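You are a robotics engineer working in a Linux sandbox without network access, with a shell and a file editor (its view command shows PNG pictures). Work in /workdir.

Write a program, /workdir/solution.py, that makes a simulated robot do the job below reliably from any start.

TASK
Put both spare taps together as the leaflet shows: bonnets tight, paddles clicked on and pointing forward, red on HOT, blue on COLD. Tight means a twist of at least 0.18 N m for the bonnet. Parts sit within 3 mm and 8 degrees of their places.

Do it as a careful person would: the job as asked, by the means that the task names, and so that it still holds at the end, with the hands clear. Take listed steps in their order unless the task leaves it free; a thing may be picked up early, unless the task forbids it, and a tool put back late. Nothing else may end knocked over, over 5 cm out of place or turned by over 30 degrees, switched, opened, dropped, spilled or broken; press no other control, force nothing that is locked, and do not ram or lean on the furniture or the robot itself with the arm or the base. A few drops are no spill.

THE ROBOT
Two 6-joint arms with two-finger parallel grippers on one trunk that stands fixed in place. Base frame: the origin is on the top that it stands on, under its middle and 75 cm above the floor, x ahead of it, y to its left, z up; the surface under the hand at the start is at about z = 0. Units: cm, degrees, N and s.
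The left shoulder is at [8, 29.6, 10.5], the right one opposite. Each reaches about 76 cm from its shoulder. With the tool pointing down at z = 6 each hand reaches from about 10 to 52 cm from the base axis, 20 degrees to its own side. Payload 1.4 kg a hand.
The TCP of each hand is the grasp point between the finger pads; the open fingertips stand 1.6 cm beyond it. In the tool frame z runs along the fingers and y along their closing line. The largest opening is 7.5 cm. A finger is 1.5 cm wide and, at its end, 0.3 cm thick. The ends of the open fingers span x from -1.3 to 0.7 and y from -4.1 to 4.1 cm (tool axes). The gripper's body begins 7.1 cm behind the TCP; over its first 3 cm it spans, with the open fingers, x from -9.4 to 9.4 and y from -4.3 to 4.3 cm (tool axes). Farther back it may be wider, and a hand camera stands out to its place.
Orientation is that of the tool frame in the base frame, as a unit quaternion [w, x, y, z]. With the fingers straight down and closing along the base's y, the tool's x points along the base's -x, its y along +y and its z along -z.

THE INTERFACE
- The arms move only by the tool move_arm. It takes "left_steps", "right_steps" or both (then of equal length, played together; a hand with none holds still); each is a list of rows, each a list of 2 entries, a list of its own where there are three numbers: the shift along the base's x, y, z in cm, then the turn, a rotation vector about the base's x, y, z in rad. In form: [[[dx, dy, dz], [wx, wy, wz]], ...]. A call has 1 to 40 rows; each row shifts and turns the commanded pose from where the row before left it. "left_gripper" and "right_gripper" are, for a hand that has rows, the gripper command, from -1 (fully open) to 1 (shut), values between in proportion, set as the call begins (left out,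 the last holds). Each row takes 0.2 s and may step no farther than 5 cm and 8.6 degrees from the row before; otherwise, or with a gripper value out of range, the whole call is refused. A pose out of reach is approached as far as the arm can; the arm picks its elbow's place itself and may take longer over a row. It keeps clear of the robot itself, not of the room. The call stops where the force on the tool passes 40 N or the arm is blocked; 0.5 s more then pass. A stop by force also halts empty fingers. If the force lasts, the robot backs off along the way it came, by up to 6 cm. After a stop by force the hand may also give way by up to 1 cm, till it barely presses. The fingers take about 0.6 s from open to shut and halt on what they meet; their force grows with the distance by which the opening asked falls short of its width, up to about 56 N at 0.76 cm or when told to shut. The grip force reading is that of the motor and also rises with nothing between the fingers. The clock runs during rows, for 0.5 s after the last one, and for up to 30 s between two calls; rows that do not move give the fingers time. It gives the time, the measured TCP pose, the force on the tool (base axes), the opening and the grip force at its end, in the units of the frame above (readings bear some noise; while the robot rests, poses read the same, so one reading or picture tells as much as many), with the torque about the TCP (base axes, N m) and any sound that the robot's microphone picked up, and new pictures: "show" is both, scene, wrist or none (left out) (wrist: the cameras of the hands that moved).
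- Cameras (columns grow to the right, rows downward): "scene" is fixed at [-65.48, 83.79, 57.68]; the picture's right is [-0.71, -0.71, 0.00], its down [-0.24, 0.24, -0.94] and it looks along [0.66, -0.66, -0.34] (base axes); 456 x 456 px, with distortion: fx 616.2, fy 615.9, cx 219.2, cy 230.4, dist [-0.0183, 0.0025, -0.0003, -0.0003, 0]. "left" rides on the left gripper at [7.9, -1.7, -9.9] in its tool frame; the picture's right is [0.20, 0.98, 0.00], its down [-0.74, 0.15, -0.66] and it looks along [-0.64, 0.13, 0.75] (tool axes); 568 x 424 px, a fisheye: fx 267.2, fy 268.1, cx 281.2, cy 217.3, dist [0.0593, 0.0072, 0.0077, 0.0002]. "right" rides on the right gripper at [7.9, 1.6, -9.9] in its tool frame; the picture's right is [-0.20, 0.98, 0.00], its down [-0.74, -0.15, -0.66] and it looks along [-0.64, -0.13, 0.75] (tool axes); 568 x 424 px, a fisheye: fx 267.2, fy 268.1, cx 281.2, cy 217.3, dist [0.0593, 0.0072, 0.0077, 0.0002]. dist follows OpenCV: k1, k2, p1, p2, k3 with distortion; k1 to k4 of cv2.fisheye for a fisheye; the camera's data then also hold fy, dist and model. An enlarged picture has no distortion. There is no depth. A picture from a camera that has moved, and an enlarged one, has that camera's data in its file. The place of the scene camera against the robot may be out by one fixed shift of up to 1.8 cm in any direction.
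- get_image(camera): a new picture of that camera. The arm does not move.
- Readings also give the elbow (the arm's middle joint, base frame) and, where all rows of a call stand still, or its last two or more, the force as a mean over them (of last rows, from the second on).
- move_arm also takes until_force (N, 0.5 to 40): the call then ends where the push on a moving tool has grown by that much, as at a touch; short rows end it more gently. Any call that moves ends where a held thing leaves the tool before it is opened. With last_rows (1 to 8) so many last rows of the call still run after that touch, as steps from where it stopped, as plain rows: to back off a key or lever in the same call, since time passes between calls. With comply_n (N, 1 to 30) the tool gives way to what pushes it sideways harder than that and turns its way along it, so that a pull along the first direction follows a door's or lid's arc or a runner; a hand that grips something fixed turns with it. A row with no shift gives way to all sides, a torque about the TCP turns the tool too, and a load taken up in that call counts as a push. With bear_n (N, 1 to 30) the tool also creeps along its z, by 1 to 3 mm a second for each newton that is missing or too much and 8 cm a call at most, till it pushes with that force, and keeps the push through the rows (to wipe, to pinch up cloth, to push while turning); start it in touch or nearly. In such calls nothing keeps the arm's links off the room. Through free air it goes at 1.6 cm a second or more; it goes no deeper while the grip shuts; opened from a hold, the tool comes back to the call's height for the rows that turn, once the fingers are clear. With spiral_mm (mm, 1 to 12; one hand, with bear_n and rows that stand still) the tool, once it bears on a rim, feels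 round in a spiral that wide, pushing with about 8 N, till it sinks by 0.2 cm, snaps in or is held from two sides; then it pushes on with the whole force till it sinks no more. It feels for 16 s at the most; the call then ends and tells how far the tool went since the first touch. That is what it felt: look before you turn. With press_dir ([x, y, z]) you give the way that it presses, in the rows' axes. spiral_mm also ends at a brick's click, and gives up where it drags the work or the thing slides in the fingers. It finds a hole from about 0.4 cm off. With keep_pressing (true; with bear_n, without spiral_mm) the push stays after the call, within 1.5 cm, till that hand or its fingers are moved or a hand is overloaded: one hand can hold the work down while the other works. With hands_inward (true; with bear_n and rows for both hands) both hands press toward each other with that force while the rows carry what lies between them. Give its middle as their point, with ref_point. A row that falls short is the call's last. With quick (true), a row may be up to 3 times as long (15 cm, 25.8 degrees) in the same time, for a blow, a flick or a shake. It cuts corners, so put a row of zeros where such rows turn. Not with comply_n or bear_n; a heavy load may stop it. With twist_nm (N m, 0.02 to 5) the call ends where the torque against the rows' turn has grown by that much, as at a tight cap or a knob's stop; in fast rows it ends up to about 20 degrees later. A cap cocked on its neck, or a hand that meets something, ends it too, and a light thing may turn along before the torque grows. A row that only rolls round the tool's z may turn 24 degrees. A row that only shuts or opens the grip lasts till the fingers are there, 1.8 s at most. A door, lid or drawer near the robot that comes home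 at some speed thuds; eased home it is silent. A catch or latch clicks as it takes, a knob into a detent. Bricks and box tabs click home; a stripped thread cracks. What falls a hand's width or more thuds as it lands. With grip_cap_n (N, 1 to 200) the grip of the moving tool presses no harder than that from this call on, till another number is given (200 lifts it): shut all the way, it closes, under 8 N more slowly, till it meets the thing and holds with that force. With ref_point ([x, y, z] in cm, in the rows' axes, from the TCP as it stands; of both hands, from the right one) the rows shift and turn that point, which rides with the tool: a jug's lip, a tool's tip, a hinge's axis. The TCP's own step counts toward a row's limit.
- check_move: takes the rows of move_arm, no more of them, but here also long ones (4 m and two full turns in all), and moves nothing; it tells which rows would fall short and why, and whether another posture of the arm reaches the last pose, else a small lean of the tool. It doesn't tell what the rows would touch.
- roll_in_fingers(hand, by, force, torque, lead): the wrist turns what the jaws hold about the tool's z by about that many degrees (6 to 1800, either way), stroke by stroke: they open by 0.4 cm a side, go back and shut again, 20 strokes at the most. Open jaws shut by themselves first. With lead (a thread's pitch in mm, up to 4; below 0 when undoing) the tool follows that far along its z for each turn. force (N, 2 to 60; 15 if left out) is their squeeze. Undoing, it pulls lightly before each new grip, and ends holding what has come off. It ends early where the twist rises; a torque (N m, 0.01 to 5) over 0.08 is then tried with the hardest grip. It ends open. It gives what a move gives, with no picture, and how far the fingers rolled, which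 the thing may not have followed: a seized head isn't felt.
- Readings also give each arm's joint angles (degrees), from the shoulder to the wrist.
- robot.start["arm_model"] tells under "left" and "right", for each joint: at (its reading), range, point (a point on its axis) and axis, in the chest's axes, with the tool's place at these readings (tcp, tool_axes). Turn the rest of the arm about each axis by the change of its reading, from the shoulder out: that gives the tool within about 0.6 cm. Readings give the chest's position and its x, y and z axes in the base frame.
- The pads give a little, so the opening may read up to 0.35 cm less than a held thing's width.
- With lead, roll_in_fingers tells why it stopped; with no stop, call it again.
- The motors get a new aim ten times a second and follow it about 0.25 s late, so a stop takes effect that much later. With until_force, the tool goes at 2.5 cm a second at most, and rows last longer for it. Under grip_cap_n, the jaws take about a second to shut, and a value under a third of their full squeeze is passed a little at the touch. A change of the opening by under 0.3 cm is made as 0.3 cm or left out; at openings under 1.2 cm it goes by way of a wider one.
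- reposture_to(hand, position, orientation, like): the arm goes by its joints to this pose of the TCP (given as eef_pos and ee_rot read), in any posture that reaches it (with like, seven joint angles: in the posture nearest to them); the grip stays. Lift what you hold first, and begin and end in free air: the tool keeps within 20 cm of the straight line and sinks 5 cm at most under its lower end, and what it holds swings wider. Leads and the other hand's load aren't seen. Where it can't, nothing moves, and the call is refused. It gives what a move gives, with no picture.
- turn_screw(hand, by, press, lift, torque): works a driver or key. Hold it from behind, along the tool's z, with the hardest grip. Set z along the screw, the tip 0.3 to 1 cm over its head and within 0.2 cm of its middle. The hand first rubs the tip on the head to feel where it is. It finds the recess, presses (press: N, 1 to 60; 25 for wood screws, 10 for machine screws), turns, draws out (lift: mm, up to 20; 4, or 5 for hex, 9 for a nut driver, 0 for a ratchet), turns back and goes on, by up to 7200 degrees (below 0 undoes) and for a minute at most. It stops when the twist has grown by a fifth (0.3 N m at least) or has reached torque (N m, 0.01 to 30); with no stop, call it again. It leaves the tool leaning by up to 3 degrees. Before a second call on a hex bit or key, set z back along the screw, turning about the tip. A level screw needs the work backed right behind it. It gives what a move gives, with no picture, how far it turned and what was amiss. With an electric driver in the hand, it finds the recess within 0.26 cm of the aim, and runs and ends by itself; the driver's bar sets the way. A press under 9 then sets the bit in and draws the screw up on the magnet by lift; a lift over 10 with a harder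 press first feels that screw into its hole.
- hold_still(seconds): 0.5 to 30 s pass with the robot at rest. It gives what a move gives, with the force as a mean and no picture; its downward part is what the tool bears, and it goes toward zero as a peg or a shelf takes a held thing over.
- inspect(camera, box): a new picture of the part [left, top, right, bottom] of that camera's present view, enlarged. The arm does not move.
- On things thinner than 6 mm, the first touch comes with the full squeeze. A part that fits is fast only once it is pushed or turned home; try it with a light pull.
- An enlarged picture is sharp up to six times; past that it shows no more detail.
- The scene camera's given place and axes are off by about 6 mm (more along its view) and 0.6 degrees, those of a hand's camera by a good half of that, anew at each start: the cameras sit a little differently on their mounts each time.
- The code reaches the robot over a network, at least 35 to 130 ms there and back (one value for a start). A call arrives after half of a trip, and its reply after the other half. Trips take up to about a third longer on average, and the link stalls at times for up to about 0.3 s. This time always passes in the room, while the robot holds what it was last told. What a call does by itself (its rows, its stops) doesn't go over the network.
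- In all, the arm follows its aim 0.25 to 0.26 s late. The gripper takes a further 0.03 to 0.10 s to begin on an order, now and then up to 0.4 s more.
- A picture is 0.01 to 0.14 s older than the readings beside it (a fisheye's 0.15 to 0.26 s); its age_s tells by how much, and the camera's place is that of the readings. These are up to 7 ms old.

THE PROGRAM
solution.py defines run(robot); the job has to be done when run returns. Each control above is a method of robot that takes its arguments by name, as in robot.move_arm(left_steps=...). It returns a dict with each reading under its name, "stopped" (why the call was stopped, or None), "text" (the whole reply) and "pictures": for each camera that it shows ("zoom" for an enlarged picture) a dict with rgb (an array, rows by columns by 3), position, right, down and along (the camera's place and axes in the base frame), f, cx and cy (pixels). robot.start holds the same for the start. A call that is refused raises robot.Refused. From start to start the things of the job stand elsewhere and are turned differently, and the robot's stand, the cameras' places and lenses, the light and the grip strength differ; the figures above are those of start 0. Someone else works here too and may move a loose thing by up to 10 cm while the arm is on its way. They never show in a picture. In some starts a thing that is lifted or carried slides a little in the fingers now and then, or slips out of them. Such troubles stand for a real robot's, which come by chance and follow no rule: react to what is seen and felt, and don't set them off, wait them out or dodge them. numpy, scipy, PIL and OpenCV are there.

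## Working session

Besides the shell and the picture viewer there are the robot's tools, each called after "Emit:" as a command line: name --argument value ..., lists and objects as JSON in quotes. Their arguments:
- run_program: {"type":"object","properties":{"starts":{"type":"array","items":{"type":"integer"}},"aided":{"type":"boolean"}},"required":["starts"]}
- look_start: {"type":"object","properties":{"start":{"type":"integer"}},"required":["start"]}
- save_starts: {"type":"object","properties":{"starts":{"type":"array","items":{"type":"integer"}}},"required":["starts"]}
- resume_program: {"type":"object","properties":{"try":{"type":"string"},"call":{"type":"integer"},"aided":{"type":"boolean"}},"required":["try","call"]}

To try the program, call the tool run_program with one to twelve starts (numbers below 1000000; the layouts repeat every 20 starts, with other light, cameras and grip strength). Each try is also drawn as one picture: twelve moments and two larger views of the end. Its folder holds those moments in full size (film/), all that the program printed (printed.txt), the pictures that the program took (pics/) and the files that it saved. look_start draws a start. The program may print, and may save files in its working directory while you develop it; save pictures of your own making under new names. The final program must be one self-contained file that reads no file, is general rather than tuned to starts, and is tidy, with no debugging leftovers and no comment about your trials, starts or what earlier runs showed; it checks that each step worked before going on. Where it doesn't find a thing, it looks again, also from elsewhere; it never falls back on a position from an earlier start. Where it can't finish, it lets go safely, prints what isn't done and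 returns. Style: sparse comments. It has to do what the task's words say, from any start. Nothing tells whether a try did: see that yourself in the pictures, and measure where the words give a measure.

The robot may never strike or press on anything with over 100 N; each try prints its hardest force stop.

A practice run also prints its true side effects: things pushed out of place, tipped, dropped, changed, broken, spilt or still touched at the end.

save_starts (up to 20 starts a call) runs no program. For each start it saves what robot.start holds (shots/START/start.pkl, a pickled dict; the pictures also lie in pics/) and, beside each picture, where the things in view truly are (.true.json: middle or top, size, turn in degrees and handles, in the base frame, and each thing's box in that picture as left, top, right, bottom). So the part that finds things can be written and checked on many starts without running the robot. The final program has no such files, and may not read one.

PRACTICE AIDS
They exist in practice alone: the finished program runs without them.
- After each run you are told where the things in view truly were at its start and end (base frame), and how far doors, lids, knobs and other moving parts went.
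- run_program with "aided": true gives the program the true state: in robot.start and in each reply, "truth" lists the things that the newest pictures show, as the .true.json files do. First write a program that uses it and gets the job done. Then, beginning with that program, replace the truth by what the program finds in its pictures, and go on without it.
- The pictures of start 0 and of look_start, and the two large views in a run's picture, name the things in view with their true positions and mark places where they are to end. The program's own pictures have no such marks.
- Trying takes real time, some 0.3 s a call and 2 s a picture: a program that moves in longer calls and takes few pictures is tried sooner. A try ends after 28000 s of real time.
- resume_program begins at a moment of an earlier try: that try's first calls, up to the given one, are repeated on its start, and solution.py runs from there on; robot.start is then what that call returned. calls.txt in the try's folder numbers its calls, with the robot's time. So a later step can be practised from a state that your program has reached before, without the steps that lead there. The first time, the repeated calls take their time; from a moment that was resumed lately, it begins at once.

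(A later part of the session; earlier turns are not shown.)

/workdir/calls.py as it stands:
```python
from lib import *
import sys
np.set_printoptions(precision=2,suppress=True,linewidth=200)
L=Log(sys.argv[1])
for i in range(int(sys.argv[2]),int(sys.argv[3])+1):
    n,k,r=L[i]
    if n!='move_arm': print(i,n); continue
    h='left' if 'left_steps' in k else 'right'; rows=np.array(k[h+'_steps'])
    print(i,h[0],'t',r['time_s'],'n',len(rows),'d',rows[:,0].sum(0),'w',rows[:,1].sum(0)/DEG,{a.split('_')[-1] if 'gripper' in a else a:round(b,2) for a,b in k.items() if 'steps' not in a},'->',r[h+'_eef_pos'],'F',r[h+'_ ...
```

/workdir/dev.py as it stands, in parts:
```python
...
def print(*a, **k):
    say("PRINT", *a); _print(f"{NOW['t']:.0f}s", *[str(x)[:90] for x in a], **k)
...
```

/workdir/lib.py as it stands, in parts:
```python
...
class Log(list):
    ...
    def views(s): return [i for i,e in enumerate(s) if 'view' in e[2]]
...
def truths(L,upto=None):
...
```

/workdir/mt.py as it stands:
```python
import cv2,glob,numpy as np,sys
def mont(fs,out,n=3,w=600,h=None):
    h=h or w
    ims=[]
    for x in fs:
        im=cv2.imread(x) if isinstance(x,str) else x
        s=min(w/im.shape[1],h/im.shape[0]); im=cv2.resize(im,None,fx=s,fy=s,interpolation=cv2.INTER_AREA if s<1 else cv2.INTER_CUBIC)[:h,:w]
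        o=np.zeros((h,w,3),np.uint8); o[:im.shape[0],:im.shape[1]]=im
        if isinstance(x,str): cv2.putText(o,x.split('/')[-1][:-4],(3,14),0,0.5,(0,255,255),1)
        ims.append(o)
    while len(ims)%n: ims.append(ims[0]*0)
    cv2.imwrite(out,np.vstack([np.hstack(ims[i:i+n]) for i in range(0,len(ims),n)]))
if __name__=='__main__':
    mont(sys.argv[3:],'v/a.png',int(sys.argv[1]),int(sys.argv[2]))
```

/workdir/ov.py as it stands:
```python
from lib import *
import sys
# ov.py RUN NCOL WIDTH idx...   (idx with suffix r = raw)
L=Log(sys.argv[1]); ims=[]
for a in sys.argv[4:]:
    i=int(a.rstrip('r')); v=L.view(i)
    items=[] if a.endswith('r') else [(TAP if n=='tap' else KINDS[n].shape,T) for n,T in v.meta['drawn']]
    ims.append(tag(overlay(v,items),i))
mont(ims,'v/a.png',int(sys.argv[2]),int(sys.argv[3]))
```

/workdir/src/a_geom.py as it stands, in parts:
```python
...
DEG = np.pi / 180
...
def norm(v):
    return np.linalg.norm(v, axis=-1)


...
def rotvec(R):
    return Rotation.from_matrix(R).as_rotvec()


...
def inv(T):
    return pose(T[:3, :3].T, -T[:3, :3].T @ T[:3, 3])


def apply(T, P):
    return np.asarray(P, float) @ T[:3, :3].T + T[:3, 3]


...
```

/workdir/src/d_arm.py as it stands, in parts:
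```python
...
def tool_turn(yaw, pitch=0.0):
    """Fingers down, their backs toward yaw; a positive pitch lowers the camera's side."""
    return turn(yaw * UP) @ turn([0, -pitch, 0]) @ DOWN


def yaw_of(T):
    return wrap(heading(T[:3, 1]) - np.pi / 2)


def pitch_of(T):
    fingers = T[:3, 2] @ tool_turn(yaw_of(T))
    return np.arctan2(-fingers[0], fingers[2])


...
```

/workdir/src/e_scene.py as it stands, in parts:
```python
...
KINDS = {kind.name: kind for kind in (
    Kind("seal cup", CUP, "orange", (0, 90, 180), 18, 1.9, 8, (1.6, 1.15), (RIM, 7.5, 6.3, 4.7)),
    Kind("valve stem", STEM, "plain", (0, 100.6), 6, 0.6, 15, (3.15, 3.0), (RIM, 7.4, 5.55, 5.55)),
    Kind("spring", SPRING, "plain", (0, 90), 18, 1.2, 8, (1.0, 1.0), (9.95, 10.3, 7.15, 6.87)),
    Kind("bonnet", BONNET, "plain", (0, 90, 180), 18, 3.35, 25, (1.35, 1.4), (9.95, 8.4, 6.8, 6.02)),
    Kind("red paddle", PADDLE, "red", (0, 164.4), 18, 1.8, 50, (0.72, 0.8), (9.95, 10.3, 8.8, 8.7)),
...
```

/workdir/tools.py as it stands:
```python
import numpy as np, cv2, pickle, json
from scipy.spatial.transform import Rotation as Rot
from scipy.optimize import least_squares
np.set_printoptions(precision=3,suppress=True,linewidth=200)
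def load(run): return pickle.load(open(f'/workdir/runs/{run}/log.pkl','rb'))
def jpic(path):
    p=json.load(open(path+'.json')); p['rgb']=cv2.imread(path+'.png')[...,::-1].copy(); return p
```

```bash
cd /workdir && awk '/^\[167 /{f=1} f' runs/020_start233/trace.txt | head -62 | cut -c1-190; python3 calls.py 020_start233 176 196 60
```

```text
[167 c167 218s]   relocate 167 spring [ 20.07 -11.7    1.14] lean 0 yaw -0 sc 0.68 [-0.16 -0.31 -0.05]
[168 c168 220s]   lower left 0.07 z 2.64 F [-0.1, -1.3, 0.0]
[169 c169 222s]   close 1.17 6.90 F [0.2, 1.5, 3.8]
[170 c170 222s]   held 170 True 0.69 open 1.17 mid [-0.01  0.01  1.43] moved [-0.15  0.06  0.  ] [ 0.12 -0.05  0.  ]
[171 c171 224s]  insert right cost 1.8 G [ 28.12 -12.59   9.3 ] yaw 38 pitch -0 COLD
[173 c173 228s]   board 173 right True 0.91 212 moved mm/deg [ 0.6   1.03 -0.98] [ 0.24 -0.23 -0.26]
[174 c174 228s]   held 174 True 0.71 open 1.17 mid [-0.01  0.01  1.43] moved [-0.  0.  0.] [-0.  0.  0.]
[174 c174 228s]   tap 174 COLD moved [0.29 0.39 0.08] part [ -2.79   0.63 123.48] lean [-0.62 -0.4 ]
[176 c176 231s]   held 176 True 0.70 open 1.17 mid [-0.03 -0.    1.45] moved [-0.18 -0.1   0.23] [ 0.08 -4.06  0.02]
[176 c176 231s]   tap 176 COLD moved [-0.52  0.12 -0.2 ] part [  0.91   0.31 103.22] lean [-3.16 -2.24]
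[178 c178 233s]   held 178 True 0.73 open 1.17 mid [-0.03 -0.    1.45] moved [0. 0. 0.] [-0.  0. -0.]
[178 c178 233s]   tap 178 COLD moved [-0.63 -0.22  0.14] part [  1.4   -0.36 101.94] lean [-0.21 -0.32]
[180 c180 235s]   held 180 True 0.72 open 1.17 mid [-0.03 -0.    1.45] moved [-0.  0. -0.] [ 0. -0.  0.]
[180 c180 235s]   tap 180 COLD moved [-0.93  0.69 -0.11] part [  1.48   0.26 103.32] lean [0.16 0.04]
[182 c182 238s]   held 182 True 0.74 open 1.17 mid [-0.03 -0.    1.45] moved [ 0. -0. -0.] [-0. -0. -0.]
[182 c182 238s]   tap 182 COLD moved [0.11 0.19 0.33] part [  0.14   0.01 102.6 ] lean [0.22 0.18]
[183 c183 240s]   stop/heard: stopped in row 2 (right hand): the force on the tool changed by as muc None
[184 c184 242s]   lower left 0.06 z 9.21 F [-1.1, 0.2, 0.4]
[185 c185 242s]   held 185 True 0.66 open 1.17 mid [-0.09  0.01  1.2 ] moved [-0.62  0.1  -2.49] [  0.21 -15.08   0.11]
[185 c185 242s] PRINT the spring did not go onto the COLD tap; trying again
[185 c185 242s]  recover
[187 c187 246s]  insert right cost 2.7 G [ 28.09 -12.27   9.03] yaw 98 pitch -19 COLD
[189 c189 250s]   board 189 right True 0.93 169 moved mm/deg [-0.5   0.67  0.95] [-0.08  0.04  0.48]
[190 c190 250s]   held 190 True 0.71 open 1.17 mid [-0.09  0.01  1.2 ] moved [ 0. -0.  0.] [ 0. -0. -0.]
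[190 c190 250s]   tap 190 COLD moved [ 0.    0.39 -0.34] part [ -0.72  -0.87 116.48] lean [0.13 0.15]
[192 c192 253s]   held 192 True 0.71 open 1.17 mid [-0.09  0.01  1.2 ] moved [-0. -0. -0.] [-0. -0.  0.]
[192 c192 253s]   tap 192 COLD moved [-0.26 -0.11 -0.46] part [ -0.02  -1.69 103.42] lean [-0.09 -0.03]
[193 c193 256s]   lower left 0.08 z 9.00 F [-0.8, -0.1, 0.5]
[194 c194 256s]   held 194 True 0.72 open 1.17 mid [-0.09  0.01  1.2 ] moved [ 0. -0.  0.] [ 0.  0. -0.]
[197 c197 260s]   tap 197 COLD moved [ 0.38 -0.08 -0.51] part None lean None
[197 c197 260s]   on_tap 197 (array([ 0.01, -0.27,  7.94]), 0.74, 'lean', 0, 'yaw', 0.0)
[198 c198 262s]   lower left 0.23 z 10.27 F [-0.1, 0.1, 0.0]
[199 c199 266s]   close 0.00 41.80 F [-0.3, -0.6, -0.1]
[199 c199 266s] PRINT the fingers missed the spring; trying again
[199 c199 266s]  recover
[201 c201 269s]  search spring
[201 c201 269s]  choose left cost 4.4 G [26.82 13.95  2.57] yaw -38 pitch -0  spring [26.82 13.95  1.14] lean 0 yaw 0 sc 0.70
[206 c206 280s]   board 206 left True 0.89 175 moved mm/deg [ 0.09  1.69 -0.7 ] [ 0.15 -0.14 -0.18]
[207 c207 280s]   sight 207 spring 0.74; blue paddle 0.85
[207 c207 280s]   relocate 207 spring [26.79 13.96  1.13] lean 0 yaw 0 sc 0.73 [-0.34  0.17 -0.11]
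[207 c207 280s]   relocate 207 blue paddle [30.14 19.69  1.2 ] lean 5 yaw 97 sc 0.88 [-0.05  0.24  0.36]
[208 c208 280s]   relocate 208 spring [26.8  13.97  1.14] lean 0 yaw 0 sc 0.76 [ 0.08  0.1  -0.31]
[208 c208 280s]  choose left cost 4.4 G [26.64 14.04  2.56] yaw -23 pitch 15  spring [26.8  13.97  1.14] lean 0 yaw 0 sc 0.74
[210 c210 285s]   board 210 left True 0.87 117 moved mm/deg [-0.83  1.31 -0.6 ] [0.11 0.03 0.03]
[212 c212 287s]   relocate 212 spring [26.78 13.97  1.12] lean 0 yaw 0 sc 0.74 [-0.16 -0.09 -0.18]
[213 c213 289s]   lower left 0.01 z 2.55 F [-0.7, -0.4, 0.2]
[215 c215 293s]   close 1.17 7.90 F [-0.5, 0.1, 0.1]
[216 c216 293s]   held 216 True 0.78 open 1.17 mid [0.06 0.02 1.37] moved [-1.81  0.21  0.47] [ 0.09 -0.04  0.02]
[217 c217 294s]  insert left cost 3.5 G [27.97 -2.35  9.21] yaw -56 pitch 15 HOT
[219 c219 298s]   board 219 left True 0.95 191 moved mm/deg [ 0.38 -0.12  0.15] [-0.21  0.23  0.23]
[220 c220 298s]   held 220 True 0.79 open 1.17 mid [0.06 0.02 1.37] moved [-0. -0. -0.] [ 0. -0.  0.]
[220 c220 298s]   tap 220 HOT moved [0.48 0.45 0.19] part [ -1.83  -0.02 117.02] lean [-0.34 -0.28]
[222 c222 300s]   held 222 True 0.79 open 1.17 mid [0.06 0.02 1.37] moved [-0. -0. -0.] [-0.  0. -0.]
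[222 c222 300s]   tap 222 HOT moved [ 0.33  0.55 -0.27] part [ -0.58  -0.46 104.71] lean [ 0.02 -0.36]
[224 c224 302s]   held 224 True 0.79 open 1.17 mid [0.06 0.02 1.37] moved [-0.  0. -0.] [ 0. -0.  0.]
[224 c224 302s]   tap 224 HOT moved [-0.01 -0.1   0.15] part [ -0.09  -0.18 101.59] lean [0.07 0.05]
[225 c225 305s]   stop/heard: stopped in row 2 (left hand): the force on the tool changed by as much None
[226 c226 307s]   lower left 0.04 z 9.06 F [-0.4, 0.0, -0.2]
[227 c227 307s]   held 227 True 0.70 open 1.17 mid [0.06 0.02 1.37] moved [-0. -0.  0.] [ 0. -0.  0.]
[230 c230 311s]   tap 230 HOT moved [ 0.11  0.39 -0.49] part None lean None
[230 c230 311s]   on_tap 230 (array([ 0.02, -0.11,  6.86]), 0.76, 'lean', 0, 'yaw', 0.0)
[230 c230 311s] ==== insist fit ['spring']
176 inspect
177 r t 233.2 n 2 d [ 0.    0.03 -0.12] w [-2.16  3.13  0.22] {} -> [27.79, -12.0, 12.75] F [-1.8, -0.4, 0.0] M [-0.03, -0.04, -0.03] o 1.17 7.2  
178 inspect
179 r t 235.4 n 2 d [-0.14  0.06  0.1 ] w [-0.32  0.21  0.38] {} -> [27.7, -11.85, 12.85] F [-0.6, -0.2, -0.1] M [0.0, -0.04, -0.02] o 1.17 7.2  
180 inspect
181 r t 237.7 n 2 d [-0.15 -0.02 -0.03] w [ 0.04 -0.13 -0.1 ] {} -> [27.58, -11.84, 12.82] F [1.1, 1.3, 0.5] M [0.03, 0.0, -0.02] o 1.17 7.7  
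182 inspect
183 r t 240.1 n 2 d [ 0.02  0.03 -3.31] w [ 0.17 -0.2  -0.25] {'until_force': 4} -> [27.35, -12.03, 12.33] F [0.0, -1.2, 0.1] M [-0.02, -0.03, -0.02] o 1.17 6.3 row 2 (right hand): the force on the tool changed 
184 r t 241.9 n 1 d [ 0.25  0.22 -2.82] w [ 0.21 -0.32  0.11] {'until_force': 4} -> [27.55, -11.84, 9.56] F [-1.1, 0.2, 0.4] M [0.0, 0.01, 0.01] o 1.17 6.2  
185 inspect
186 r t 244.5 n 5 d [0 0 0] w [0. 0. 0.] {} -> [27.55, -11.84, 9.55] F [-1.2, -0.1, 1.1] M [-0.03, 0.04, 0.01] o 1.17 6.6  
187 r t 245.9 n 4 d [-0.06 -0.05  4.5 ] w [-0.   -0.01 -0.  ] {} -> [27.65, -11.71, 13.91] F [-0.7, -0.7, -0.8] M [0.02, -0.04, 0.01] o 1.17 6.4  
188 r t 250.4 n 19 d [-0.67 -0.29 -0.34] w [-14.76   1.93  59.58] {} -> [26.89, -11.93, 13.54] F [0.2, 0.6, -0.6] M [0.03, -0.02, 0.0] o 1.17 6.2  
189 get_image
190 inspect
191 r t 252.9 n 3 d [ 0.1  -0.05 -1.35] w [ 0.13 -0.23  1.24] {} -> [26.93, -12.01, 12.22] F [0.8, 0.6, -0.2] M [-0.01, 0.01, -0.01] o 1.17 6.6  
192 inspect
193 r t 255.9 n 2 d [ 0.06  0.07 -3.26] w [-0.02  0.09 -0.11] {'until_force': 4} -> [26.97, -11.94, 9.04] F [-0.8, -0.1, 0.5] M [0.01, 0.04, 0.0] o 1.17 6.8  
194 inspect
195 r t 258.7 n 4 d [0 0 0] w [0. 0. 0.] {'gripper': 0.39} -> [27.09, -11.99, 8.91] F [0.6, 0.7, -0.1] M [0.01, -0.01, 0.01] o 2.26 0.1  
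196 r t 260.1 n 4 d [-0.04 -0.05  3.51] w [-0.  0.  0.] {} -> [27.14, -12.0, 12.34] F [-0.2, -0.7, -0.8] M [0.04, 0.01, -0.05] o 2.26 0.1  
```

```bash
cd /workdir && rm -f v/a.png; timeout 100 python3 ov.py 020_start233 3 440 174 176 182 185 190r 197; for r in 227 228; do echo == $r; grep -B9 "spring did not go" runs/020_start$r/trace.txt | cut -c1-170; done
```

```text
== 227
[211 c211 291s]   held 211 True 0.73 open 1.17 mid [-0.07  0.01  1.38] moved [-0. -0. -0.] [ 0.  0. -0.]
[211 c211 291s]   tap 211 HOT moved [-0.55 -0.53  0.39] part [  0.87   0.63 101.48] lean [0.12 0.1 ]
[213 c213 293s]   held 213 True 0.73 open 1.17 mid [-0.07  0.01  1.38] moved [-0.  0.  0.] [ 0.  0. -0.]
[213 c213 293s]   tap 213 HOT moved [-0.76 -0.44  0.25] part [  1.23  -0.19 102.4 ] lean [-0.18 -0.  ]
[215 c215 295s]   held 215 True 0.73 open 1.17 mid [-0.07  0.01  1.38] moved [ 0. -0.  0.] [ 0. -0.  0.]
[215 c215 295s]   tap 215 HOT moved [-0.27  0.11  0.26] part [ -0.02  -0.61 102.9 ] lean [-0.13 -0.16]
[216 c216 298s]   stop/heard: stopped in row 2 (left hand): the force on the tool changed by as much None
[217 c217 299s]   lower left 0.19 z 9.26 F [0.5, 0.2, 0.1]
[218 c218 299s]   held 218 True 0.70 open 1.15 mid [-0.13  0.02  1.45] moved [-0.57  0.11  0.7 ] [ -0.   -14.99   0.05]
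[218 c218 299s] PRINT the spring did not go onto the HOT tap; trying again
--
[223 c223 309s]   held 223 True 0.71 open 1.15 mid [-0.17  0.03  1.65] moved [-0.47  0.04  2.02] [ 0.08 -0.    0.  ]
[223 c223 309s]   tap 223 HOT moved [ 0.62 -0.65 -0.37] part [ -0.4    0.37 114.61] lean [ 0.48 -0.59]
[225 c225 312s]   held 225 True 0.71 open 1.15 mid [-0.17  0.03  1.65] moved [ 0.  0. -0.] [ 0.  0. -0.]
[225 c225 312s]   tap 225 HOT moved [ 0.5   0.19 -0.41] part [  0.51   1.36 103.25] lean [-0.22 -0.12]
[227 c227 314s]   held 227 True 0.70 open 1.15 mid [-0.17  0.03  1.65] moved [ 0. -0. -0.] [-0.  0.  0.]
[227 c227 314s]   tap 227 HOT moved [ 0.57  0.59 -0.82] part [  0.82   0.87 103.26] lean [-0.22 -0.12]
[228 c228 316s]   stop/heard: stopped in row 2 (left hand): the force on the tool changed by as much None
[229 c229 318s]   lower left 0.00 z 9.23 F [-0.3, -1.5, 0.3]
[230 c230 318s]   held 230 True 0.63 open 1.15 mid [-0.26  0.02  1.47] moved [-0.91 -0.01 -1.81] [  0.03 -15.08   0.05]
[230 c230 318s] PRINT the spring did not go onto the HOT tap; trying again
== 228
[355 c355 575s]   tap 355 HOT moved [0.1  0.07 0.03] part [ -1.04   0.41 121.95] lean [-0.26 -0.78]
[359 c359 579s]   held 359 True 0.64 open 1.18 mid [-0.02 -0.    1.37] moved [0. 0. 0.] [0. 0. 0.]
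[359 c359 579s]   tap 359 HOT moved [ 0.52 -0.3  -0.17] part [  0.45   0.51 103.  ] lean [0.01 0.03]
[361 c361 581s]   held 361 True 0.63 open 1.18 mid [-0.02 -0.    1.37] moved [ 0. -0.  0.] [-0.  0. -0.]
[361 c361 581s]   tap 361 HOT moved [-0.06  0.07  0.14] part [  0.53  -0.01 102.61] lean [-0.03  0.12]
[362 c362 583s]   stop/heard: stopped in row 2 (right hand): the force on the tool changed by as muc None
[363 c363 584s]   stop/heard: stopped in row 1 (right hand): the force on the tool changed by as muc None
[363 c363 584s]   lower left 2.72 z 11.73 F [-0.5, 0.8, -1.4]
[364 c364 584s]   held 364 True 0.55 open 1.18 mid [-0.04 -0.01  1.32] moved [-0.15 -0.07 -0.55] [0.1 0.1 0. ]
[364 c364 584s] PRINT the spring did not go onto the HOT tap; trying again
--
[366 c366 588s]  insert right cost 2.8 G [27.94 -3.55  9.13] yaw 66 pitch 15 HOT
[368 c368 590s]   board 368 right True 0.89 136 moved mm/deg [-0.24 -0.21 -0.62] [ 0.38  0.2  -0.27]
[369 c369 590s]   held 369 True 0.64 open 1.18 mid [-0.04 -0.01  1.32] moved [ 0. -0.  0.] [ 0. -0.  0.]
[369 c369 590s]   tap 369 HOT moved [0.11 0.07 0.03] part [ -0.78  -2.17 119.27] lean [0.27 0.61]
[372 c372 594s]   held 372 True 0.58 open 1.18 mid [-0.04 -0.01  1.32] moved [ 0. -0. -0.] [-0. -0.  0.]
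[372 c372 594s]   tap 372 HOT moved [0.12 0.03 0.27] part [ -0.76  -1.88 102.32] lean [-0.18 -0.03]
[373 c373 596s]   stop/heard: stopped in row 2 (right hand): the force on the tool changed by as muc None
[374 c374 598s]   lower left 0.14 z 9.10 F [-0.1, 1.1, 0.3]
[375 c375 598s]   held 375 True 0.54 open 1.18 mid [-0.07 -0.02  1.28] moved [-0.34 -0.09 -0.38] [ 0.06 -8.96  0.01]
[375 c375 598s] PRINT the spring did not go onto the HOT tap; trying again
```

View /workdir/v/a.png

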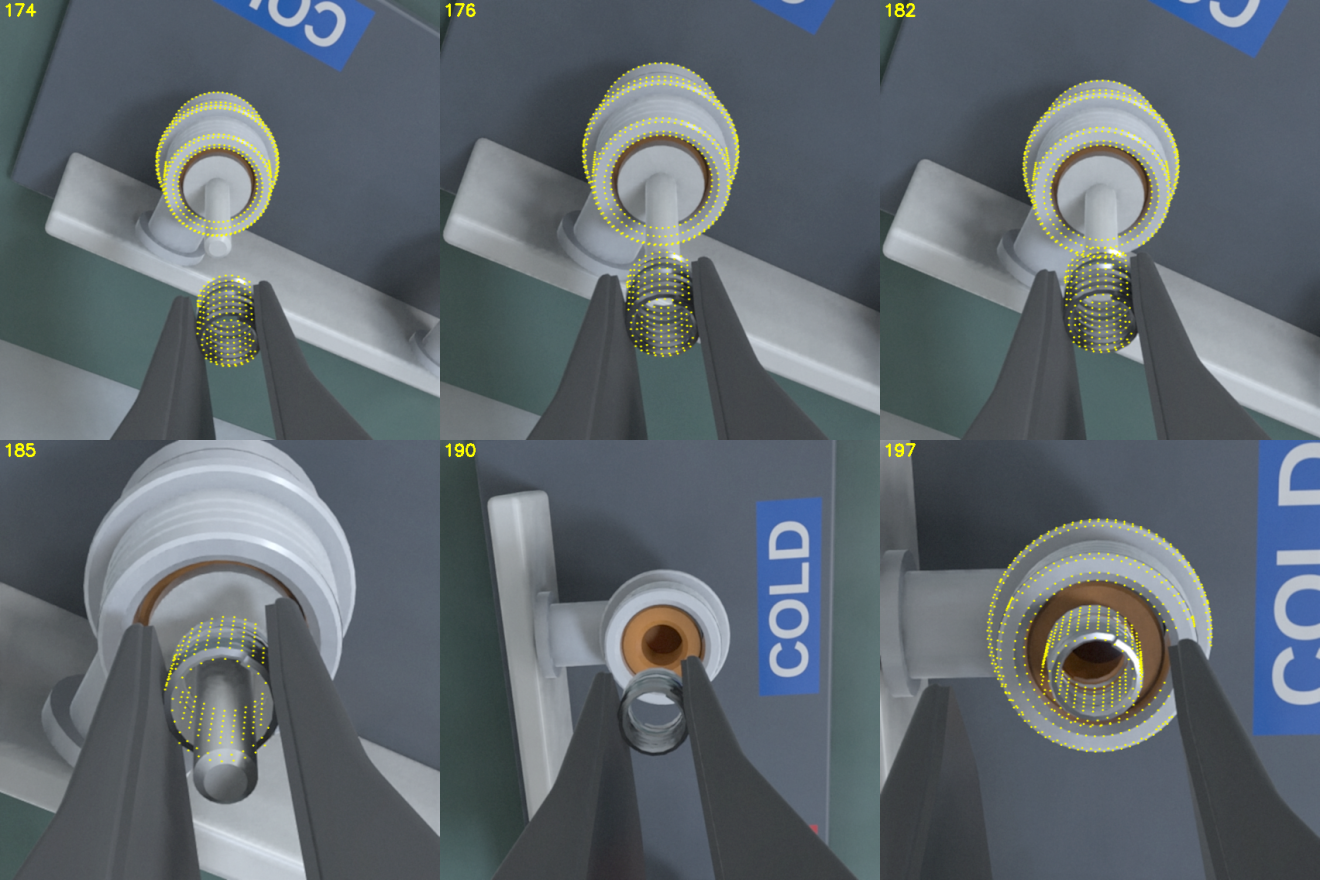

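```bash
cd /workdir && cat > t46.py <<'E'
from lib import *
import sys
np.set_printoptions(precision=1,suppress=True,linewidth=200)
def tr(L,i):
    t=L[i][2].get('truth') or []
    if isinstance(t,dict): t=sum((v['things'] if isinstance(v,dict) else v for v in t.values()),[])
    return t
E={}
for run in sorted(sum((glob.glob('/workdir/runs/'+p+'*') for p in sys.argv[2:]),[])):
  L=Log(run); TR=truths(L); last=None
  for i in L.views():
    m=L[i][2]['view']; d=dict(m['drawn'])
    if not m['held']: continue
    k=m['held'][0]; K=KINDS[k]
    if k not in d: continue
    mid=apply(d[k],K.middle); R=tool_turn(yaw_of(m['tool']))
    if 'tap' in d:
        hy=next((x for x in tr(L,i) if x['name']=='tap holder'),TR['tap holder'][0])['centre']
        c=min((x for x in tr(L,i) if x['name']==k),key=lambda x:norm(np.array(x['centre'])-mid),default=None)
        if c is None: continue
        ax=np.array([hy[0]-.215,hy[1]+5*(1 if d['tap'][1,3]>hy[1] else -1),0]); est=(mid-d['tap'][:3,3])@R*10; true=(np.array(c['centre'])-ax)@R*10
        last=(i,est,true,c['tilt'],m['held'][1],pitch_of(m['tool'])/DEG); E.setdefault(k[-6:],[]).append(est-true)
    elif last and i-last[0]<5:
        dT=inv(m['tool'])@d[k]
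        if sys.argv[1] in k: print(run[-3:],last[0],'pitch %.0f'%last[5],'est',last[1][:2],'true',last[2][:2],'err',last[1]-last[2],'tilt',last[3],'-> turned %.0f'%(rotvec(dT[:3,:3]@last[4][:3,:3].T)[1]/DEG),'stops',sum(bool(L[j][2].get('stopped')) for j in range(last[0],i)))
        last=None
for k,e in E.items(): print(k,len(e),np.mean(e,0),np.std(e,0))
E
python3 t46.py spring 020_; python3 t46.py cup 020_
```

```text
223 232 pitch 0 est [0.6 0.1] true [ 1.3 -0.3] err [-0.7  0.4  1.1] tilt 0 -> turned -0 stops 0
223 259 pitch 15 est [ 0.2 -0.7] true [ 0.5 -0.7] err [-0.3  0.   0.2] tilt 0 -> turned 0 stops 0
225 193 pitch -0 est [ 0.2 -0.4] true [-0.  -0.1] err [ 0.2 -0.3  0.8] tilt 1 -> turned 0 stops 0
225 225 pitch -0 est [ 0.9 -0.8] true [ 0.6 -0.6] err [ 0.3 -0.2  0.1] tilt 1 -> turned -0 stops 0
227 215 pitch -0 est [-0.4 -0.5] true [-0.8 -0.6] err [ 0.4  0.1 -0.1] tilt 0 -> turned -15 stops 1
227 227 pitch -15 est [ 1.1 -0.1] true [ 2.2 -0.7] err [-1.1  0.6  2.5] tilt 1 -> turned -15 stops 1
227 263 pitch 0 est [-0.2  0.8] true [-1.   0.6] err [ 0.8  0.2 -0. ] tilt 0 -> turned 0 stops 0
227 320 pitch 11 est [-0.5  0.2] true [-1.5  0.4] err [ 1.  -0.2 -0.6] tilt 3 -> turned 0 stops 0
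228 314 pitch -0 est [0.1 0.1] true [ 1.3 -0.3] err [-1.2  0.4  1.7] tilt 0 -> turned -0 stops 0
228 361 pitch 15 est [-0.4 -0.4] true [1.3 0. ] err [-1.7 -0.4  1.2] tilt 180 -> turned 0 stops 2
228 372 pitch 15 est [ 2.  -0.1] true [3.5 0.5] err [-1.5 -0.5  1.5] tilt 177 -> turned -9 stops 1
228 390 pitch 6 est [-0.6  0.2] true [1.3 0.4] err [-1.8 -0.2  1.9] tilt 179 -> turned 0 stops 0
230 224 pitch -0 est [0.6 0.2] true [-0.1  0. ] err [ 0.8  0.2 -1.1] tilt 0 -> turned -0 stops 0
231 342 pitch -0 est [0.5 0.1] true [1.3 0.1] err [-0.8  0.   1.7] tilt 0 -> turned -0 stops 0
231 365 pitch -0 est [-0.3  0. ] true [-0.1 -0.1] err [-0.1  0.1 -0.4] tilt 0 -> turned -0 stops 0
233 182 pitch -4 est [-0.2 -0.1] true [-0.1 -0.1] err [-0.1  0.   0.2] tilt 4 -> turned -15 stops 1
233 192 pitch -19 est [1.7 0.3] true [2.  0.1] err [-0.3  0.1  0.4] tilt 0 -> turned -0 stops 0
233 224 pitch 15 est [-0.1 -0.2] true [ 1.3 -0.2] err [-1.4 -0.   2.2] tilt 0 -> turned -0 stops 1
al cup 67 [-0.3 -0.  -0.6] [0.4 0.3 0.4]
e stem 52 [ 0.5 -0.1 -1.4] [0.5 0.3 0.6]
spring 62 [-0.3 -0.1  0.7] [1.  0.3 1. ]
bonnet 32 [-0.1 -0.1 -0.1] [0.5 0.4 0.4]
paddle 10 [-0.1 -0.   0.6] [0.5 0.4 0.4]
223 66 pitch -1 est [-0.1 -0.2] true [-0.1 -0.1] err [ 0.  -0.1 -1.2] tilt 1 -> turned -0 stops 0
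223 131 pitch -1 est [-0.  -0.4] true [-0.1 -0.1] err [ 0.  -0.3 -0.4] tilt 1 -> turned 7 stops 2
225 69 pitch -1 est [-0.6  0.3] true [-0.1  0.1] err [-0.5  0.2 -0.7] tilt 0 -> turned 6 stops 2
225 99 pitch 0 est [ 0.7 -0.5] true [ 0.8 -0.2] err [-0.1 -0.3 -0.7] tilt 1 -> turned 8 stops 2
227 75 pitch -0 est [ 0.5 -0.3] true [ 0.6 -0.6] err [-0.1  0.3 -0.4] tilt 0 -> turned 18 stops 2
227 91 pitch 18 est [-0.1 -0. ] true [ 1.3 -0.3] err [-1.3  0.3  0.1] tilt 0 -> turned -0 stops 0
227 116 pitch -1 est [0.3 0.5] true [0.6 0.6] err [-0.3 -0.1 -0.9] tilt 0 -> turned -1 stops 1
228 62 pitch -0 est [0.4 0.1] true [0.7 0.5] err [-0.3 -0.4 -0.4] tilt 0 -> turned -3 stops 2
228 150 pitch -0 est [0.3 0.3] true [0.4 0.8] err [-0.1 -0.5 -0.8] tilt 0 -> turned -4 stops 2
228 188 pitch -0 est [-0.3 -0.2] true [-0.1 -0.1] err [-0.2 -0.1 -0.8] tilt 0 -> turned 0 stops 0
229 76 pitch -0 est [0.5 0.1] true [-0.1 -0.1] err [ 0.6  0.2 -0.8] tilt 0 -> turned 5 stops 2
229 105 pitch -1 est [1.2 0.7] true [1.9 0.8] err [-0.7 -0.1 -1.2] tilt 1 -> turned 0 stops 0
230 69 pitch -0 est [-0.1  0.6] true [0.6 0.8] err [-0.8 -0.2 -0.7] tilt 0 -> turned 17 stops 1
230 81 pitch 17 est [0. 0.] true [ 1.3 -0.3] err [-1.3  0.3 -0. ] tilt 0 -> turned 1 stops 1
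230 113 pitch -1 est [ 0.3 -0.7] true [ 0.7 -0.8] err [-0.4  0.1 -0.9] tilt 0 -> turned 6 stops 1
231 74 pitch -0 est [-0.3 -0. ] true [-0.1 -0.1] err [-0.2  0.1 -0.7] tilt 0 -> turned 7 stops 2
231 85 pitch 6 est [-0.1 -0.3] true [-0.1 -0.1] err [-0.  -0.2 -0.5] tilt 0 -> turned 1 stops 1
231 129 pitch -0 est [-0.4  0. ] true [-0.1  0.1] err [-0.3 -0.1 -0.8] tilt 0 -> turned 0 stops 0
233 63 pitch -0 est [-0.   0.4] true [0.7 0.5] err [-0.7 -0.1 -0.3] tilt 0 -> turned -0 stops 0
233 92 pitch 0 est [-0.2 -0.6] true [-0.1  0.1] err [-0.1 -0.7 -1.1] tilt 0 -> turned 7 stops 2
al cup 67 [-0.3 -0.  -0.6] [0.4 0.3 0.4]
e stem 52 [ 0.5 -0.1 -1.4] [0.5 0.3 0.6]
spring 62 [-0.3 -0.1  0.7] [1.  0.3 1. ]
bonnet 32 [-0.1 -0.1 -0.1] [0.5 0.4 0.4]
paddle 10 [-0.1 -0.   0.6] [0.5 0.4 0.4]
```

```bash
cd /workdir && awk '/held thing left/{f=1} f' runs/020_start230/trace.txt | grep -v "board \| map " | head -100 | cut -c1-170 | awk 'NR<14 || NR>34'
```

```text
[193 c193 250s]   stop/heard: stopped in row 11 (right hand): the held thing left the tool; the comm thud
[193 c193 250s] PRINT stopped in row 11 (right hand): the held thing left the tool; trying again
[193 c193 250s]  recover
[195 c195 253s]  search spring
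[198 c198 256s]   tap 198 COLD moved [ 0.35  0.43 -0.24] part None lean None
[198 c198 256s]   on_tap 198 None
[204 c204 268s]   sight 204 spring 0.47; bonnet 0.82
[204 c204 268s]  choose left cost 4.2 G [35.22 26.9   2.64] yaw 114 pitch -0  spring [35.22 26.9   1.21] lean 0 yaw 0 sc 0.56
[207 c207 280s]   sight 207 spring 0.67
[207 c207 280s]   relocate 207 spring [35.1  26.89  1.2 ] lean 0 yaw 0 sc 0.67 [-1.2  -0.05 -0.09]
[208 c208 280s]   relocate 208 spring [35.09 26.91  1.16] lean 0 yaw 0 sc 0.75 [-0.08  0.02  0.06]
[208 c208 280s]  choose left cost 4.2 G [35.09 26.91  2.59] yaw 114 pitch -0  spring [35.09 26.91  1.16] lean 0 yaw 0 sc 0.67
[210 c210 283s]   relocate 210 spring [35.03 26.69  1.16] lean 0 yaw 0 sc 0.72 [-0.54 -2.18 -0.07]
[238 c238 339s]  recover
[239 c239 341s]  search spring
[242 c242 347s]   tap 242 COLD moved [ 0.28  0.42 -0.08] part None lean None
[242 c242 347s]   on_tap 242 None
[248 c248 361s]   sight 248 spring 0.50; bonnet 0.89
[248 c248 361s]  choose right cost 4.7 G [24.51 -1.25  3.72] yaw 117 pitch -0  spring [24.51 -1.25  2.29] lean 0 yaw 0 sc 0.50
[253 c253 376s]   sight 253 
[254 c254 376s]   relocate 254 None None
[254 c254 376s] PRINT the spring is not where it was; trying again
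[254 c254 376s]  recover
[255 c255 378s]  search spring
[261 c261 390s]   sight 261 spring 0.70; spring 0.52; bonnet 0.84
[261 c261 390s]  choose right cost 5.3 G [24.49  6.22  3.73] yaw 153 pitch -0  spring [24.49  6.22  2.3 ] lean 0 yaw 0 sc 0.70
[266 c266 420s]   sight 266 
[267 c267 420s]   relocate 267 spring [25.06  6.05  2.31] lean 0 yaw 0 sc 0.46 [ 5.74 -1.71  0.01]
[267 c267 420s]  choose right cost 6.7 G [25.06  6.05  3.74] yaw 152 pitch -0  spring [25.06  6.05  2.31] lean 0 yaw 0 sc 0.70
[269 c269 433s]   relocate 269 spring [25.42  5.84  2.29] lean 0 yaw 0 sc 0.35 [ 3.53 -2.09 -0.14]
[270 c270 434s]   lower left 0.11 z 3.83 F [1.6, 0.4, 0.5]
[271 c271 438s]   close 0.00 33.80 F [-0.4, -1.5, 0.1]
[271 c271 438s] PRINT the fingers missed the spring; trying again
[271 c271 438s]  recover
[273 c273 441s]  choose right cost 6.3 G [24.39 -2.79  3.75] yaw 131 pitch -0  spring [24.4  -2.79  2.32] lean 0 yaw -0 sc 0.52
[276 c276 464s]   sight 276 
[277 c277 464s]   relocate 277 spring [24.77 -3.16  2.31] lean 0 yaw 0 sc 0.21 [ 3.78 -3.71 -0.07]
[277 c277 464s]  choose right cost 7.5 G [24.63 -3.06  3.74] yaw 145 pitch -15  spring [24.77 -3.16  2.31] lean 0 yaw 0 sc 0.52
[281 c281 480s]   relocate 281 spring [24.85 -3.28  2.32] lean 0 yaw 0 sc 0.46 [ 0.78 -1.21  0.04]
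[282 c282 482s]   lower left -0.02 z 3.72 F [-0.6, 0.1, 0.6]
[283 c283 486s]   close 0.00 32.50 F [0.2, -0.1, -0.1]
[283 c283 486s] PRINT the fingers missed the spring; trying again
[283 c283 486s]  recover
[285 c285 488s]  choose left cost 10.6 G [24.84  5.9   3.63] yaw -6 pitch 46  spring [25.42  5.84  2.29] lean 0 yaw 0 sc 0.70
[290 c290 526s]   sight 290 spring 0.29; spring 0.35
[291 c291 526s]   relocate 291 None None
[291 c291 526s] PRINT the spring is not where it was; trying again
[291 c291 526s]  recover
[292 c292 531s]  search spring
[292 c292 531s]  choose left cost 7.8 G [24.85 -3.28  3.75] yaw -150 pitch -0  spring [24.85 -3.28  2.32] lean 0 yaw 0 sc 0.52
[296 c296 561s]   sight 296 
[297 c297 561s]   relocate 297 spring [25.03 -3.07  2.31] lean 0 yaw 0 sc 0.43 [ 1.74  2.07 -0.06]
[297 c297 561s]  choose left cost 8.4 G [25.02 -3.07  3.74] yaw -150 pitch -0  spring [25.03 -3.07  2.31] lean 0 yaw 0 sc 0.52
[299 c299 578s]   relocate 299 spring [25.25 -2.78  2.3 ] lean 0 yaw 0 sc 0.29 [ 2.23  2.97 -0.06]
[300 c300 580s]   lower left 0.12 z 3.86 F [-0.1, 0.9, 0.2]
[301 c301 583s]   close 0.00 0.10 F [-0.7, 0.2, -0.7]
[301 c301 583s] PRINT the fingers missed the spring; trying again
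[301 c301 583s]  recover
[303 c303 586s]  choose right cost 8.9 G [24.9  -2.65  3.7 ] yaw 160 pitch -31  spring [25.25 -2.78  2.3 ] lean 0 yaw 0 sc 0.52
[309 c309 622s]   sight 309 
[310 c310 622s]   relocate 310 spring [24.72 -3.12  2.3 ] lean 0 yaw 0 sc 0.56 [-5.31 -3.38 -0.04]
[310 c310 622s]  choose right cost 6.1 G [24.72 -3.12  3.73] yaw 130 pitch -0  spring [24.72 -3.12  2.3 ] lean 0 yaw 0 sc 0.52
[314 c314 637s]   relocate 314 spring [24.88 -3.6   2.3 ] lean 0 yaw 0 sc 0.29 [ 1.66 -4.81  0.02]
[315 c315 639s]   lower left -0.01 z 3.73 F [-0.6, 1.1, 1.2]
[316 c316 642s]   close 0.00 11.50 F [-0.4, -0.7, 0.1]
[316 c316 642s] PRINT the fingers missed the spring; trying again
[316 c316 642s]  recover
[318 c318 646s] PRINT no way found to get the part onto a tap; trying again
[318 c318 646s]  recover
[319 c319 647s] PRINT no way found to get the part onto a tap; trying again
[319 c319 647s]  recover
[319 c319 647s]  search spring
[324 c324 661s]   sight 324 spring 0.49
[324 c324 661s]  choose right cost 4.9 G [24.66 -1.28  3.73] yaw 117 pitch -0  spring [24.66 -1.28  2.3 ] lean 0 yaw -0 sc 0.49
[329 c329 677s]   sight 329 
[330 c330 677s]   relocate 330 None None
[330 c330 677s] PRINT the spring is not where it was; trying again
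[330 c330 677s]  recover
[331 c331 679s]  search spring
```

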